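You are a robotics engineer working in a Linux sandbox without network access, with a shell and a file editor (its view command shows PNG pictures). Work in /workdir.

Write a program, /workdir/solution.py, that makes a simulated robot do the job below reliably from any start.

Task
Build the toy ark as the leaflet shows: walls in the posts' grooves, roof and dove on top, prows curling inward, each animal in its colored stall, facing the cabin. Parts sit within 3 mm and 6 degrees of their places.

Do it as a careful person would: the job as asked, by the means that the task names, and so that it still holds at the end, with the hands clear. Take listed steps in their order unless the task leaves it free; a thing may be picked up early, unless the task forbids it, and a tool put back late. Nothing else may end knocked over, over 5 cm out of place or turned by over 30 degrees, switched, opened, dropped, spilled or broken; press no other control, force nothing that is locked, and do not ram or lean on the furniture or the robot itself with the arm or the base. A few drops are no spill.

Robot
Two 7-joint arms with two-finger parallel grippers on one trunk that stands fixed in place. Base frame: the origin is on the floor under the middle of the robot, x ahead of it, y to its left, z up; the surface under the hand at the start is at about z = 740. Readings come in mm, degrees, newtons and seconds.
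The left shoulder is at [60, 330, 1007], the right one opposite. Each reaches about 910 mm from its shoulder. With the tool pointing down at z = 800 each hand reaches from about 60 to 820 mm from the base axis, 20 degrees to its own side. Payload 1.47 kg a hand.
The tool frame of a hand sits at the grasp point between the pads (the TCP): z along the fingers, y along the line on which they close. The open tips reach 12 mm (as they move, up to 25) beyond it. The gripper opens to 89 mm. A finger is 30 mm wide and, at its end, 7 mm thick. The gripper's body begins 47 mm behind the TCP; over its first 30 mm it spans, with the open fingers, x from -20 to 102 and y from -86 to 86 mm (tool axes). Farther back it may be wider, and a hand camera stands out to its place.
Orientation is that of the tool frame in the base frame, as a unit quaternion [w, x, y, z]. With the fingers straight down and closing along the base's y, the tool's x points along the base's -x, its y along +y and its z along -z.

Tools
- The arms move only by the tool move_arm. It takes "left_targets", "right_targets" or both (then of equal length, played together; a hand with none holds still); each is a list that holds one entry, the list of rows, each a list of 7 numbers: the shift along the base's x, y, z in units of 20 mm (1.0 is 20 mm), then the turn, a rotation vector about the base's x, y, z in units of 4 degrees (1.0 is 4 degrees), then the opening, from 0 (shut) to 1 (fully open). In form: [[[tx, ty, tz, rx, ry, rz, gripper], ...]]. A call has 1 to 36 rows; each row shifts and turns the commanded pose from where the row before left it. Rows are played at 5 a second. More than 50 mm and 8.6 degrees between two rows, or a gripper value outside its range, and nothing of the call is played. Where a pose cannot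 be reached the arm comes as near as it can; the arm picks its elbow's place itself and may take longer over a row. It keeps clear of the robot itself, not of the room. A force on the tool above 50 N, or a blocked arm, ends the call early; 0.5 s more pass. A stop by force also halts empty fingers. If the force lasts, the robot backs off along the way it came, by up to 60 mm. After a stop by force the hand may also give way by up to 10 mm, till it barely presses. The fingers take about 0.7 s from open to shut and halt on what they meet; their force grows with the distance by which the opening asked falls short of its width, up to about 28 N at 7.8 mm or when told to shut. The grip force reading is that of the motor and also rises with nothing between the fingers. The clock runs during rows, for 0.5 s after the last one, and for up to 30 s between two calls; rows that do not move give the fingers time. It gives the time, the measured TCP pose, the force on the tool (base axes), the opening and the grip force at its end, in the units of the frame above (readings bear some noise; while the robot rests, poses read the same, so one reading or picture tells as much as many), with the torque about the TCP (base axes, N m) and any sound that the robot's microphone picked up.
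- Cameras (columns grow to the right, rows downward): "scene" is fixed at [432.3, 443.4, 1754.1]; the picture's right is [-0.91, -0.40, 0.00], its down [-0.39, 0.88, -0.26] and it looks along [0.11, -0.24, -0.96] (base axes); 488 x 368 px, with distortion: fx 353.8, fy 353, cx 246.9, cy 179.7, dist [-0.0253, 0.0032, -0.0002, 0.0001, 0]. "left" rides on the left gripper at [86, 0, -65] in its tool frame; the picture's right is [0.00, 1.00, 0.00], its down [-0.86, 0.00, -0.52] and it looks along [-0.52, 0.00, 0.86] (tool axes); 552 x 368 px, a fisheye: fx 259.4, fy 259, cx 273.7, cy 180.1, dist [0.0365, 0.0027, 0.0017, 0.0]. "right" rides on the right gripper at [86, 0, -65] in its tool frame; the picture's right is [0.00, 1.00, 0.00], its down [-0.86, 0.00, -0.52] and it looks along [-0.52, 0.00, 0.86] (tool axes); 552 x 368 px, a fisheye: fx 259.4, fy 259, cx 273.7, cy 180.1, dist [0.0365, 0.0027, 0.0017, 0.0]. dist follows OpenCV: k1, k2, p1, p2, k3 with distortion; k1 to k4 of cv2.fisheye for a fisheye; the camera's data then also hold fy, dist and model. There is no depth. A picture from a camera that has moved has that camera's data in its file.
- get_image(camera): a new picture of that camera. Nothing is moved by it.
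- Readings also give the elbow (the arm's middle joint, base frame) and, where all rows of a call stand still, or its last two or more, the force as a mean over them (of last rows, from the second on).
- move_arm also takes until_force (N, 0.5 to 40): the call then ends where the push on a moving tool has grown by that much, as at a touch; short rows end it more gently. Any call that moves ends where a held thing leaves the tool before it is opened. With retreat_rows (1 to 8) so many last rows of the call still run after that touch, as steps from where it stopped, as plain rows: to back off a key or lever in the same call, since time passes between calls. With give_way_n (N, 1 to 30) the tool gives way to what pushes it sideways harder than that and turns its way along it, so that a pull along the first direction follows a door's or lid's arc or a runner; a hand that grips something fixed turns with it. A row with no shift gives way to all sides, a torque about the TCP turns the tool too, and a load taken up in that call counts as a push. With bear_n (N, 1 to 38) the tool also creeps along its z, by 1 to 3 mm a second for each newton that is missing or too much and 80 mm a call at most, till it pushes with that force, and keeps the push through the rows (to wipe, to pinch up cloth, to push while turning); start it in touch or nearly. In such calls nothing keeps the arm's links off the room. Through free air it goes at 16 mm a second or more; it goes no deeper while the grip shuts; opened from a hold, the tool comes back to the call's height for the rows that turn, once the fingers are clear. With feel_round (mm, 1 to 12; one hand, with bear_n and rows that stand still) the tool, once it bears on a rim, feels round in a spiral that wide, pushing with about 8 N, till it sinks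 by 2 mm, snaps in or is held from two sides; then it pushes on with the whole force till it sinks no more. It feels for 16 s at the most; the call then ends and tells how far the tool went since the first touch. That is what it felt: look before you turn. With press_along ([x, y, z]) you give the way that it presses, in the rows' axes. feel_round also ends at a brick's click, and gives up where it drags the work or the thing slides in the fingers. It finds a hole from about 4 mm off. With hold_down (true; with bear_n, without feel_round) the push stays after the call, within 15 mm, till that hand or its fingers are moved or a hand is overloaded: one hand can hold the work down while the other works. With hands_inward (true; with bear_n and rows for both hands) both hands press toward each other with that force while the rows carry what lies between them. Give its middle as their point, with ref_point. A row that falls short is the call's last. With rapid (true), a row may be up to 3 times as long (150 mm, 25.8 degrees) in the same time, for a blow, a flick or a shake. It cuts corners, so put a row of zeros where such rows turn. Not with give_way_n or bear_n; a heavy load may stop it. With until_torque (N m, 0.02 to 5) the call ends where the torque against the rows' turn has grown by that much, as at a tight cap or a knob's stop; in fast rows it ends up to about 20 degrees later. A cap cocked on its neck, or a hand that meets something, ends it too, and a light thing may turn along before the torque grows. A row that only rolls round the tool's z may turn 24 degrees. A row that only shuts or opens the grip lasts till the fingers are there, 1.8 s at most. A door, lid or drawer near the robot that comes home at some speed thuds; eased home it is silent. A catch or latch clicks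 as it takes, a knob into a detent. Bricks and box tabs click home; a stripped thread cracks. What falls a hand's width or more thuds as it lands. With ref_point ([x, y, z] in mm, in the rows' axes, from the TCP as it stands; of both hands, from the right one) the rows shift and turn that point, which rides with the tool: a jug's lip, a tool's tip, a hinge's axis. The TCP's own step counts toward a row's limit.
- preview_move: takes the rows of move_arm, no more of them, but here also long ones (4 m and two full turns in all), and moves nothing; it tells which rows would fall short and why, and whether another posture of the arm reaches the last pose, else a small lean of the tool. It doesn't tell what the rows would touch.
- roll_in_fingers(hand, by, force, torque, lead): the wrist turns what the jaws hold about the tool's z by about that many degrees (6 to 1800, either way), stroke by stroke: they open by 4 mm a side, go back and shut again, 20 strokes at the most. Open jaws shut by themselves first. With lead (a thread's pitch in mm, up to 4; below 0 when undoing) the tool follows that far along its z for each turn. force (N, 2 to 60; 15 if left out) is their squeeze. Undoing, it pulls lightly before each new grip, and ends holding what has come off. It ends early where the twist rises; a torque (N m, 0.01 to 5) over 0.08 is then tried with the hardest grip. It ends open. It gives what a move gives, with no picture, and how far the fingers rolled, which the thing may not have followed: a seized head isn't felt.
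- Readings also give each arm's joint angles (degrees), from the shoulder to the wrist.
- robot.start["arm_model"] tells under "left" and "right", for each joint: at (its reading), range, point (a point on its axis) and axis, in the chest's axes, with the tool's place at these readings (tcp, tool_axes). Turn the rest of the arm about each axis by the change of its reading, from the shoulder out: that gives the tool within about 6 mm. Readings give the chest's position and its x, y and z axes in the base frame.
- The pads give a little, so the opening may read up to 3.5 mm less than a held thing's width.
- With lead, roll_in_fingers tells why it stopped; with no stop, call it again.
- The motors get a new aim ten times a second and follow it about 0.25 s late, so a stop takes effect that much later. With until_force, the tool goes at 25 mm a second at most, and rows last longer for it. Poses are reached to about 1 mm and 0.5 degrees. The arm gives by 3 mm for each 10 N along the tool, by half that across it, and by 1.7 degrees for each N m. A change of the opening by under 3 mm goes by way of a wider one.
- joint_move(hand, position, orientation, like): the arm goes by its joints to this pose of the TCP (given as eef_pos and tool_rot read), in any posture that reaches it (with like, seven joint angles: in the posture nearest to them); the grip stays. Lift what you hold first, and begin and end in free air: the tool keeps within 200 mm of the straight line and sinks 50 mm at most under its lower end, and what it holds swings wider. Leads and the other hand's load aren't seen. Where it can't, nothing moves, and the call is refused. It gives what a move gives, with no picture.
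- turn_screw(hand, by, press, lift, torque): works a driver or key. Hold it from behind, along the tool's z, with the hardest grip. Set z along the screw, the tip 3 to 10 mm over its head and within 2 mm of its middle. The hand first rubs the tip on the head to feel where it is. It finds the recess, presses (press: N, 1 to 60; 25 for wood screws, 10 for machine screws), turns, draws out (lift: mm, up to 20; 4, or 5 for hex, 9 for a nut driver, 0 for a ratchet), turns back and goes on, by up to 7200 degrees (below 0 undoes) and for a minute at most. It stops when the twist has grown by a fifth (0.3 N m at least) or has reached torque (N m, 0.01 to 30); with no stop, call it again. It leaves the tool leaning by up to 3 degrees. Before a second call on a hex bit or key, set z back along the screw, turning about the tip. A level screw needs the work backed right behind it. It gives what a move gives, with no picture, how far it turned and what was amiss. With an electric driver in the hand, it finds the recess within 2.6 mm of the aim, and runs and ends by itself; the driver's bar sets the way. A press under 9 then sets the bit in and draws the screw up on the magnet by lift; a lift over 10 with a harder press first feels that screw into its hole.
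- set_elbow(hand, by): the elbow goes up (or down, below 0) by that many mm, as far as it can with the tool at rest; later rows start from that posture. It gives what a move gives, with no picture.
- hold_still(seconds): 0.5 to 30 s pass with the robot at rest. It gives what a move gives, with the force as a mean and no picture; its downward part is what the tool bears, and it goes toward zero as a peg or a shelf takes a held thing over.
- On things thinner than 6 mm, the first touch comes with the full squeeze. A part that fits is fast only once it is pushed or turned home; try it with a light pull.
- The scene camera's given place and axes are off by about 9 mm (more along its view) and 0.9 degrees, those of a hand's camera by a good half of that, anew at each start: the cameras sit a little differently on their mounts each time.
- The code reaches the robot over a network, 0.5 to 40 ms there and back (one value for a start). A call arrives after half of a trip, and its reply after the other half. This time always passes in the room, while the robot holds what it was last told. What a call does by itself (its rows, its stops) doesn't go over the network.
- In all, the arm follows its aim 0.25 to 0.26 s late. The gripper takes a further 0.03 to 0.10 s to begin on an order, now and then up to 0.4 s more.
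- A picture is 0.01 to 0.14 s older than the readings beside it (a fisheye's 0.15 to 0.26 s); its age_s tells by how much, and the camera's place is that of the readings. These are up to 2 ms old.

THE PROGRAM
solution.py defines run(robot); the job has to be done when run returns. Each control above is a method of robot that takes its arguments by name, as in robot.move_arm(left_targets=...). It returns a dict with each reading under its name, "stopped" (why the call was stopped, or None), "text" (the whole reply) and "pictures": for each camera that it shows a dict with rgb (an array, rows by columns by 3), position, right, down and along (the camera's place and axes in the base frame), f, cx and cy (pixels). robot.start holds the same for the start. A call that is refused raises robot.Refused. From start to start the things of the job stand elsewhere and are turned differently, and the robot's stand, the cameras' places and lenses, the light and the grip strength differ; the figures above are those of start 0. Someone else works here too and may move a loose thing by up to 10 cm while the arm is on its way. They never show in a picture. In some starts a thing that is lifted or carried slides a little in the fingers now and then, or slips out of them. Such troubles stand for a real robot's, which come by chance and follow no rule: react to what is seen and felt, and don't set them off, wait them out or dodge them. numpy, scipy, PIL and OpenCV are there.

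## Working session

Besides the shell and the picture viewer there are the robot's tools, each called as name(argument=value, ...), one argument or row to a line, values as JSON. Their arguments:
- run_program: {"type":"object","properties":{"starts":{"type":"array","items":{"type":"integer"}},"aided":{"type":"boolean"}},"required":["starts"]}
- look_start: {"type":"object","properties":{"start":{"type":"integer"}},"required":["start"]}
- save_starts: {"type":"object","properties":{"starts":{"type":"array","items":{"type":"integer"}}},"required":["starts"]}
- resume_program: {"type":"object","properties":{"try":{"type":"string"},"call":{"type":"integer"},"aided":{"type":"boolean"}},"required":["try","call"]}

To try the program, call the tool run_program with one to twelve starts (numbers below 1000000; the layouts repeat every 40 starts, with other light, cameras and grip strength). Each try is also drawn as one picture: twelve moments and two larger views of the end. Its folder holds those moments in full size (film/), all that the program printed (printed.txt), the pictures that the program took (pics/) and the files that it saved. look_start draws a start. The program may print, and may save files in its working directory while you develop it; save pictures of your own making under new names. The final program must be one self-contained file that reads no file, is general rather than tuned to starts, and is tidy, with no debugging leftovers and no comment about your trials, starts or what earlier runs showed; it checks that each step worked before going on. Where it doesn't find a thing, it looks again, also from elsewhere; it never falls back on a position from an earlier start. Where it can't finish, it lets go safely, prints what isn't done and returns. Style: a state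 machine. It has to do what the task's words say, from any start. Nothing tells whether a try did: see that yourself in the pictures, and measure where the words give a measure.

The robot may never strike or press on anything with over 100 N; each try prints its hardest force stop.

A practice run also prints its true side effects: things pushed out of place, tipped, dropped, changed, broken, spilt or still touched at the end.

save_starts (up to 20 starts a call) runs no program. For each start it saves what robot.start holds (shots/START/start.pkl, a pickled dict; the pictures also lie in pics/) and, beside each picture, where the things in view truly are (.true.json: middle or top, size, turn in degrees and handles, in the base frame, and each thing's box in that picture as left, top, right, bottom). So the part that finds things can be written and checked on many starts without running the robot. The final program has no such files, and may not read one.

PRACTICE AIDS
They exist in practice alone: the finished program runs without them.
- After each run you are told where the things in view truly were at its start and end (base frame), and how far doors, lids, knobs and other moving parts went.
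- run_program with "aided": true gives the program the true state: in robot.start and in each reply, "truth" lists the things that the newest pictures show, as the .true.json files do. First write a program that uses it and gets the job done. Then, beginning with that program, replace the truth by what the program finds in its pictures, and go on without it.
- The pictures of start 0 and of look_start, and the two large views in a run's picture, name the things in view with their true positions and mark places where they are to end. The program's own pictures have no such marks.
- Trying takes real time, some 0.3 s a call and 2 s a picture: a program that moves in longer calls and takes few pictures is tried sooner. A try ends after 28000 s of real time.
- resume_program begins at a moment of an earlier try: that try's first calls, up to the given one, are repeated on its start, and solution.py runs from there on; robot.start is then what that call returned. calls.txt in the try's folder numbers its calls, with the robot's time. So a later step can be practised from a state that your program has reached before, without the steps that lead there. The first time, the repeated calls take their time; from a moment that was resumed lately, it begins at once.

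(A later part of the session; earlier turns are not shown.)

```bash
cd /workdir; cut -c1-110 runs/018*/log.txt | head -70; cat runs/018*/calls.txt | head -20
```

```text
w 19.9 [0.23 0.26 0.1 ] [-0.08 -0.03 -0.07]
up [-0.  0.  1.] [ 0.34 -0.03 -0.94]
--- 2 [-0. -0.]
touch [-0.58  0.57 -0.66] rot [-0.34  0.36 -0.29] F [0.2, -0.7, 0.8] t 20.0 stopped in row 6
wig 0.8 [ 0.11  1.   -0.56] rot [-0.45  0.36 -0.31] F [-1.7, -1.7, 3.7] t 22.6 
wig 1.3 [ 0.25  0.98 -0.56] rot [-0.46  0.14 -0.31] F [-0.1, -2.8, 0.9] t 25.1 
wig 1.8 [-0.15  0.58 -1.26] rot [-0.46  0.14 -0.31] F [-0.1, -2.7, 0.7] t 27.6 
wig 2.4 [ 0.36  1.51 -6.36] rot [-0.24 -0.01 -0.28] F [1.6, -0.2, 0.6] t 30.1 
home [  0.4    1.5  -13.86] rot [-0.12  0.23 -0.25] F [-1.7, -0.4, 5.6] t 32.3 
out [-1.77  1.51 13.64] rot [-0.11  0.34 -0.25] F [-0.6, -1.0, -0.2] t 35.1 
--- 3.5 [-0. -0.]
touch [ 0.08 -1.76  0.24] rot [ 0.37 -0.02  0.19] F [-0.2, 0.0, 0.3] t 38.2 stopped in row 6
wig 0.8 [ 0.08 -1.96  0.14] rot [0.04 0.11 0.13] F [-0.4, 0.4, 3.3] t 40.7 
wig 1.3 [ 0.04 -1.24  0.34] rot [-0.08  0.    0.11] F [0.0, 0.8, 4.7] t 43.2 
wig 1.8 [-0.2  -0.1  -2.06] rot [ 0.28 -0.03  0.05] F [1.2, 2.1, -0.2] t 45.7 
wig 2.4 [  0.05  -1.57 -12.66] rot [ 0.04 -0.    0.13] F [0.5, 0.5, 0.4] t 48.3 
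home [  0.15  -1.57 -13.86] rot [ 0.04 -0.    0.13] F [-2.0, 1.2, 3.5] t 50.4 
out [ 0.    0.6  13.14] rot [ 0.04 -0.    0.13] F [-0.9, 0.3, 0.4] t 53.2 
--- 2 [ 0. -0.]
touch [ 0.5   0.   -0.46] rot [ 0.04 -0.    0.13] F [-0.6, -0.1, 0.0] t 56.2 stopped in row 5
wig 0.8 [ 0.05 -0.17 -4.16] rot [-0.08  0.23 -0.48] F [-0.9, 0.3, -0.2] t 58.7 
home [  0.42   0.08 -13.36] rot [-0.11 -0.01 -0.37] F [-2.2, 0.6, 4.0] t 60.9 
out [-2.1  -0.87 13.14] rot [-0.09 -0.02 -0.48] F [0.4, -0.2, -0.7] t 63.6 
--- 3.5 [0. 0.]
touch [1.27 0.25 0.14] rot [-0.08  0.    0.11] F [0.0, 0.0, 0.5] t 66.7 stopped in row 5
wig 0.8 [ 1.01  0.33 -0.46] rot [0.04 0.11 0.13] F [-1.3, 0.3, 3.2] t 69.2 
wig 1.3 [ 1.37  0.04 -0.76] rot [-0.08 -0.13  0.1 ] F [-0.8, 0.2, 2.9] t 71.7 
wig 1.8 [  1.56   0.11 -11.86] rot [-0.3   0.02  0.07] F [0.1, -0.2, 1.3] t 74.3 
home [  1.57   0.15 -13.86] rot [-0.08  0.    0.11] F [-1.8, -0.7, 5.3] t 76.4 
out [ 0.3   0.4  12.94] rot [-0.08  0.    0.11] F [0.7, -0.4, -0.2] t 79.2 
--- 2 [0.69 0.12]
touch [-0.1   0.2  -4.06] rot [-0.08  0.    0.11] F [0.2, -0.1, 0.1] t 82.4 
home [ -0.17  -0.16 -13.76] rot [-0.05  0.12 -0.01] F [-1.8, 0.9, 5.1] t 84.5 
out [ 1.07  0.66 13.94] rot [-0.08  0.    0.11] F [-0.5, 0.4, -0.2] t 87.3 
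--- 3.5 [-0.34 -0.61]
touch [-0.73 -1.04  0.24] rot [-0.08  0.    0.11] F [0.3, 0.0, 0.6] t 90.7 stopped in row 6
wig 0.8 [ 0.27 -1.65  0.24] rot [-0.08 -0.13  0.1 ] F [-0.1, -0.4, 3.2] t 93.2 
wig 1.3 [-0.21 -1.11  0.24] rot [ 0.27 -0.15  0.05] F [-0.1, 0.1, 3.0] t 95.7 
wig 1.8 [ 0.08  0.25 -6.96] rot [ 0.51 -0.27 -0.02] F [0.8, 0.9, 0.1] t 98.2 
home [  0.32   0.16 -13.75] rot [ 0.65 -0.16 -0.12] F [-2.8, 3.6, 4.5] t 100.4 
out [-1.3  -1.52 13.54] rot [ 0.31  0.1  -0.06] F [-0.3, 0.6, -0.5] t 103.2 
--- 2 [ 0.69 -0.09]
touch [ 0.03  0.12 -0.26] rot [-0.13  0.35 -0.14] F [-0.3, 0.1, 0.0] t 106.2 stopped in row 6
wig 0.8 [ 0.09  0.14 -0.16] rot [-0.25  0.24 -0.16] F [-1.6, -0.4, 1.9] t 108.8 
wig 1.3 [ 0.39 -0.06 -5.36] rot [-0.25  0.24 -0.16] F [0.3, -0.8, -0.6] t 111.3 
home [  0.48  -0.03 -13.16] rot [-0.36  0.24 -0.18] F [-3.1, -0.7, 5.0] t 113.4 
out [-0.12 -0.54 11.84] rot [-0.26  0.13 -0.16] F [-0.6, 0.8, -0.4] t 116.2 
--- 3.5 [-0.54  0.45]
touch [ 0.68  0.22 -2.86] rot [ 0.05 -0.47 -0.1 ] F [1.6, 0.2, 0.6] t 119.4 
home [  0.54   0.14 -13.66] rot [ 0.06 -0.25 -0.1 ] F [-0.6, -0.2, 2.6] t 121.5 
out [-0.76  0.28 14.84] rot [ 0.18 -0.14 -0.08] F [-0.3, -0.5, -0.1] t 124.3 
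--- 2 [-0.22 -1.18]
touch [ 0.45 -1.43  0.24] rot [-0.09  0.12  0.22] F [1.3, 0.9, -0.5] t 127.5 stopped in row 5
wig 0.8 [-0.45 -0.84 -0.26] rot [0.04 0.45 0.24] F [-1.8, 0.8, 2.1] t 130.1 
wig 1.3 [ 1.03 -0.98  0.14] rot [ 0.01 -0.13  0.24] F [1.4, 0.2, 3.5] t 132.6 
wig 1.8 [-0.01 -1.26 -0.16] rot [0.03 0.23 0.24] F [-1.5, 1.2, 1.9] t 135.1 
wig 2.4 [ 0.93 -1.6  -0.36] rot [-0.    0.    0.35] F [1.1, 0.2, 1.3] t 137.6 
wig 3.0 [ 0.83 -1.7  -0.36] rot [-0.    0.    0.35] F [0.0, 0.8, 0.6] t 140.2 
out [ 1.05 -2.63 17.14] rot [-0.09  0.12  0.22] F [0.7, 0.0, -0.2] t 142.5 
--- 3.5 [-0.75  0.94]
touch [-1.46  1.64  0.34] rot [-0.24 -0.01 -0.28] F [0.0, -0.5, -0.8] t 145.7 stopped in row 5
wig 0.8 [-0.37  2.05  0.24] rot [-0.1  -0.47  0.11] F [0.4, -0.9, 4.8] t 148.3 
wig 1.3 [-0.4   2.44  0.14] rot [ 0.02 -0.25  0.12] F [-0.4, -0.6, 4.0] t 150.8 
wig 1.8 [-1.13  3.    0.34] rot [ 0.13 -0.36  0.14] F [-1.0, 0.2, 3.2] t 153.3 
wig 2.4 [-0.53  3.8   0.14] rot [ 0.13 -0.36  0.14] F [-0.6, 0.6, 4.6] t 155.8 
wig 3.0 [-0.49  4.85  0.24] rot [ 0.23 -0.26  0.28] F [0.0, 0.6, 4.0] t 158.4 
out [-1.69  2.08 14.64] rot [ 0.25 -0.26  0.16] F [0.9, 0.6, -0.3] t 160.8 
--- 2 [ 1.39 -1.15]
touch [ 1.45 -0.49 -0.76] rot [-0.13 -0.01 -0.26] F [-0.4, -0.4, 0.3] t 163.8 stopped in row 5
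wig 0.8 [ 1.54 -0.56 -0.66] rot [-0.24 -0.01 -0.28] F [0.2, -0.6, 0.6] t 166.3 
1 3.1 s joint_move
2 6.3 s joint_move
3 7.5 s move_arm
4 9.0 s move_arm
5 10.1 s move_arm
6 11.1 s hold_still
7 11.2 s get_image
8 12.6 s move_arm
9 14.5 s joint_move
10 15.8 s move_arm
11 16.8 s hold_still
12 16.8 s get_image
13 17.6 s move_arm
14 18.3 s move_arm
15 20.0 s move_arm
16 22.6 s move_arm
17 25.1 s move_arm
18 27.6 s move_arm
19 30.1 s move_arm
20 32.3 s move_arm
```

```bash
cd /workdir; ls runs/012_start0 runs/012_start0/pics | head -30; grep -l "survey" dev/*.py; grep -n -B3 -A22 "'survey'" $(grep -l "snap('survey')" dev/*.py | tail -1)
```

```text
runs/012_start0:
calls.txt
film
film.png
left.pkl
pics
printed.txt
right.pkl
solution.py
truth.pkl

runs/012_start0/pics:
000_left.json
000_left.png
000_right.json
000_right.png
000_scene.json
000_scene.png
006_left.json
006_left.png
009_left.json
009_left.png
013_left.json
013_left.png
016_left.json
016_left.png
020_left.json
020_left.png
023_left.json
023_left.png
dev/e8.py
dev/h.py
7-    for a in (L,R):
8-        s=a.sg
9-        for x,y,z,yaw,t in ((500,400,980,180,15),(640,380,980,180,35),(560,330,960,-90*s,0),(430,170,960,-45*s,0),(520,60,980,90*s,0),(620,80,980,180,35)):
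10:            if a.jump([x,y*s,z],tilted(yaw,0,t)): a.snap('survey')
11-        for off,yaw,t,z in ((90,180,0,885),(130,-90*s,0,885),(20,90*s,0,885),(60,180,30,900)):
12-            p=H+[0,off*s,0]; p[2]=z; sh=np.array([60,330*s,z]); d=np.linalg.norm(p-sh)
13-            if d>690+3*t: p=sh+(p-sh)*(690+3*t)/d
14-            if a.jump(p,tilted(yaw,0,t)): a.snap('hull')
15-        if H[0]==681 and H[1]==-45:
16-            f=open(a.side+'_conv.txt','w')
17-            for P,Rg in (((600,s*120,930),down(90*s)),((680,s*100,900),tilted(180,0,15)),((480,s*300,930),down(170))):
18-                P=np.array(P,float); a.jump(P,Rg)
19-                def err(tag): print(tag,a.p-P,Rot.from_matrix(a.R@Rg.T).as_rotvec(degrees=True),a.o['clock'],a.o[a.side+'_joint angles'],file=f)
20-                def row(d,w,n=1,z=0,**k):
21-                    o=robot.move_arm(**{a.side+'_targets':[[[*map(float,np.array(d)/20/n),*map(float,np.array(w)/4/n),1.]]*n+[[0,0,0,0,0,0,1.]]*z]},**k); a.take(o)
22-                err('jump'); row([0,0,0],[0,0,0]); err('zero')
23-                for k in range(4):
24-                    row(P-a.p,Rot.from_matrix(Rg@a.R.T).as_rotvec(degrees=True)); err('corr')
25-                for k in range(4):
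26-                    P=P-[0,0,4]; row([0,0,-4],[0,0,0],2,until_force=3); err('down4')
27-                for k in range(3):
28-                    row(P-a.p,Rot.from_matrix(Rg@a.R.T).as_rotvec(degrees=True)); err('corr')
29-                P=P-[0,0,16]; row([0,0,-16],[0,0,0],4,until_force=3); err('down16')
30-                a.take(robot.hold_still(seconds=1)); err('hold')
31-                P=P+[.4,0,0]; row([.4,0,0],[0,0,0]); err('x.4')
32-                P=P+[0,.4,0]; row([0,.4,0],[0,0,0]); err('y.4')
```

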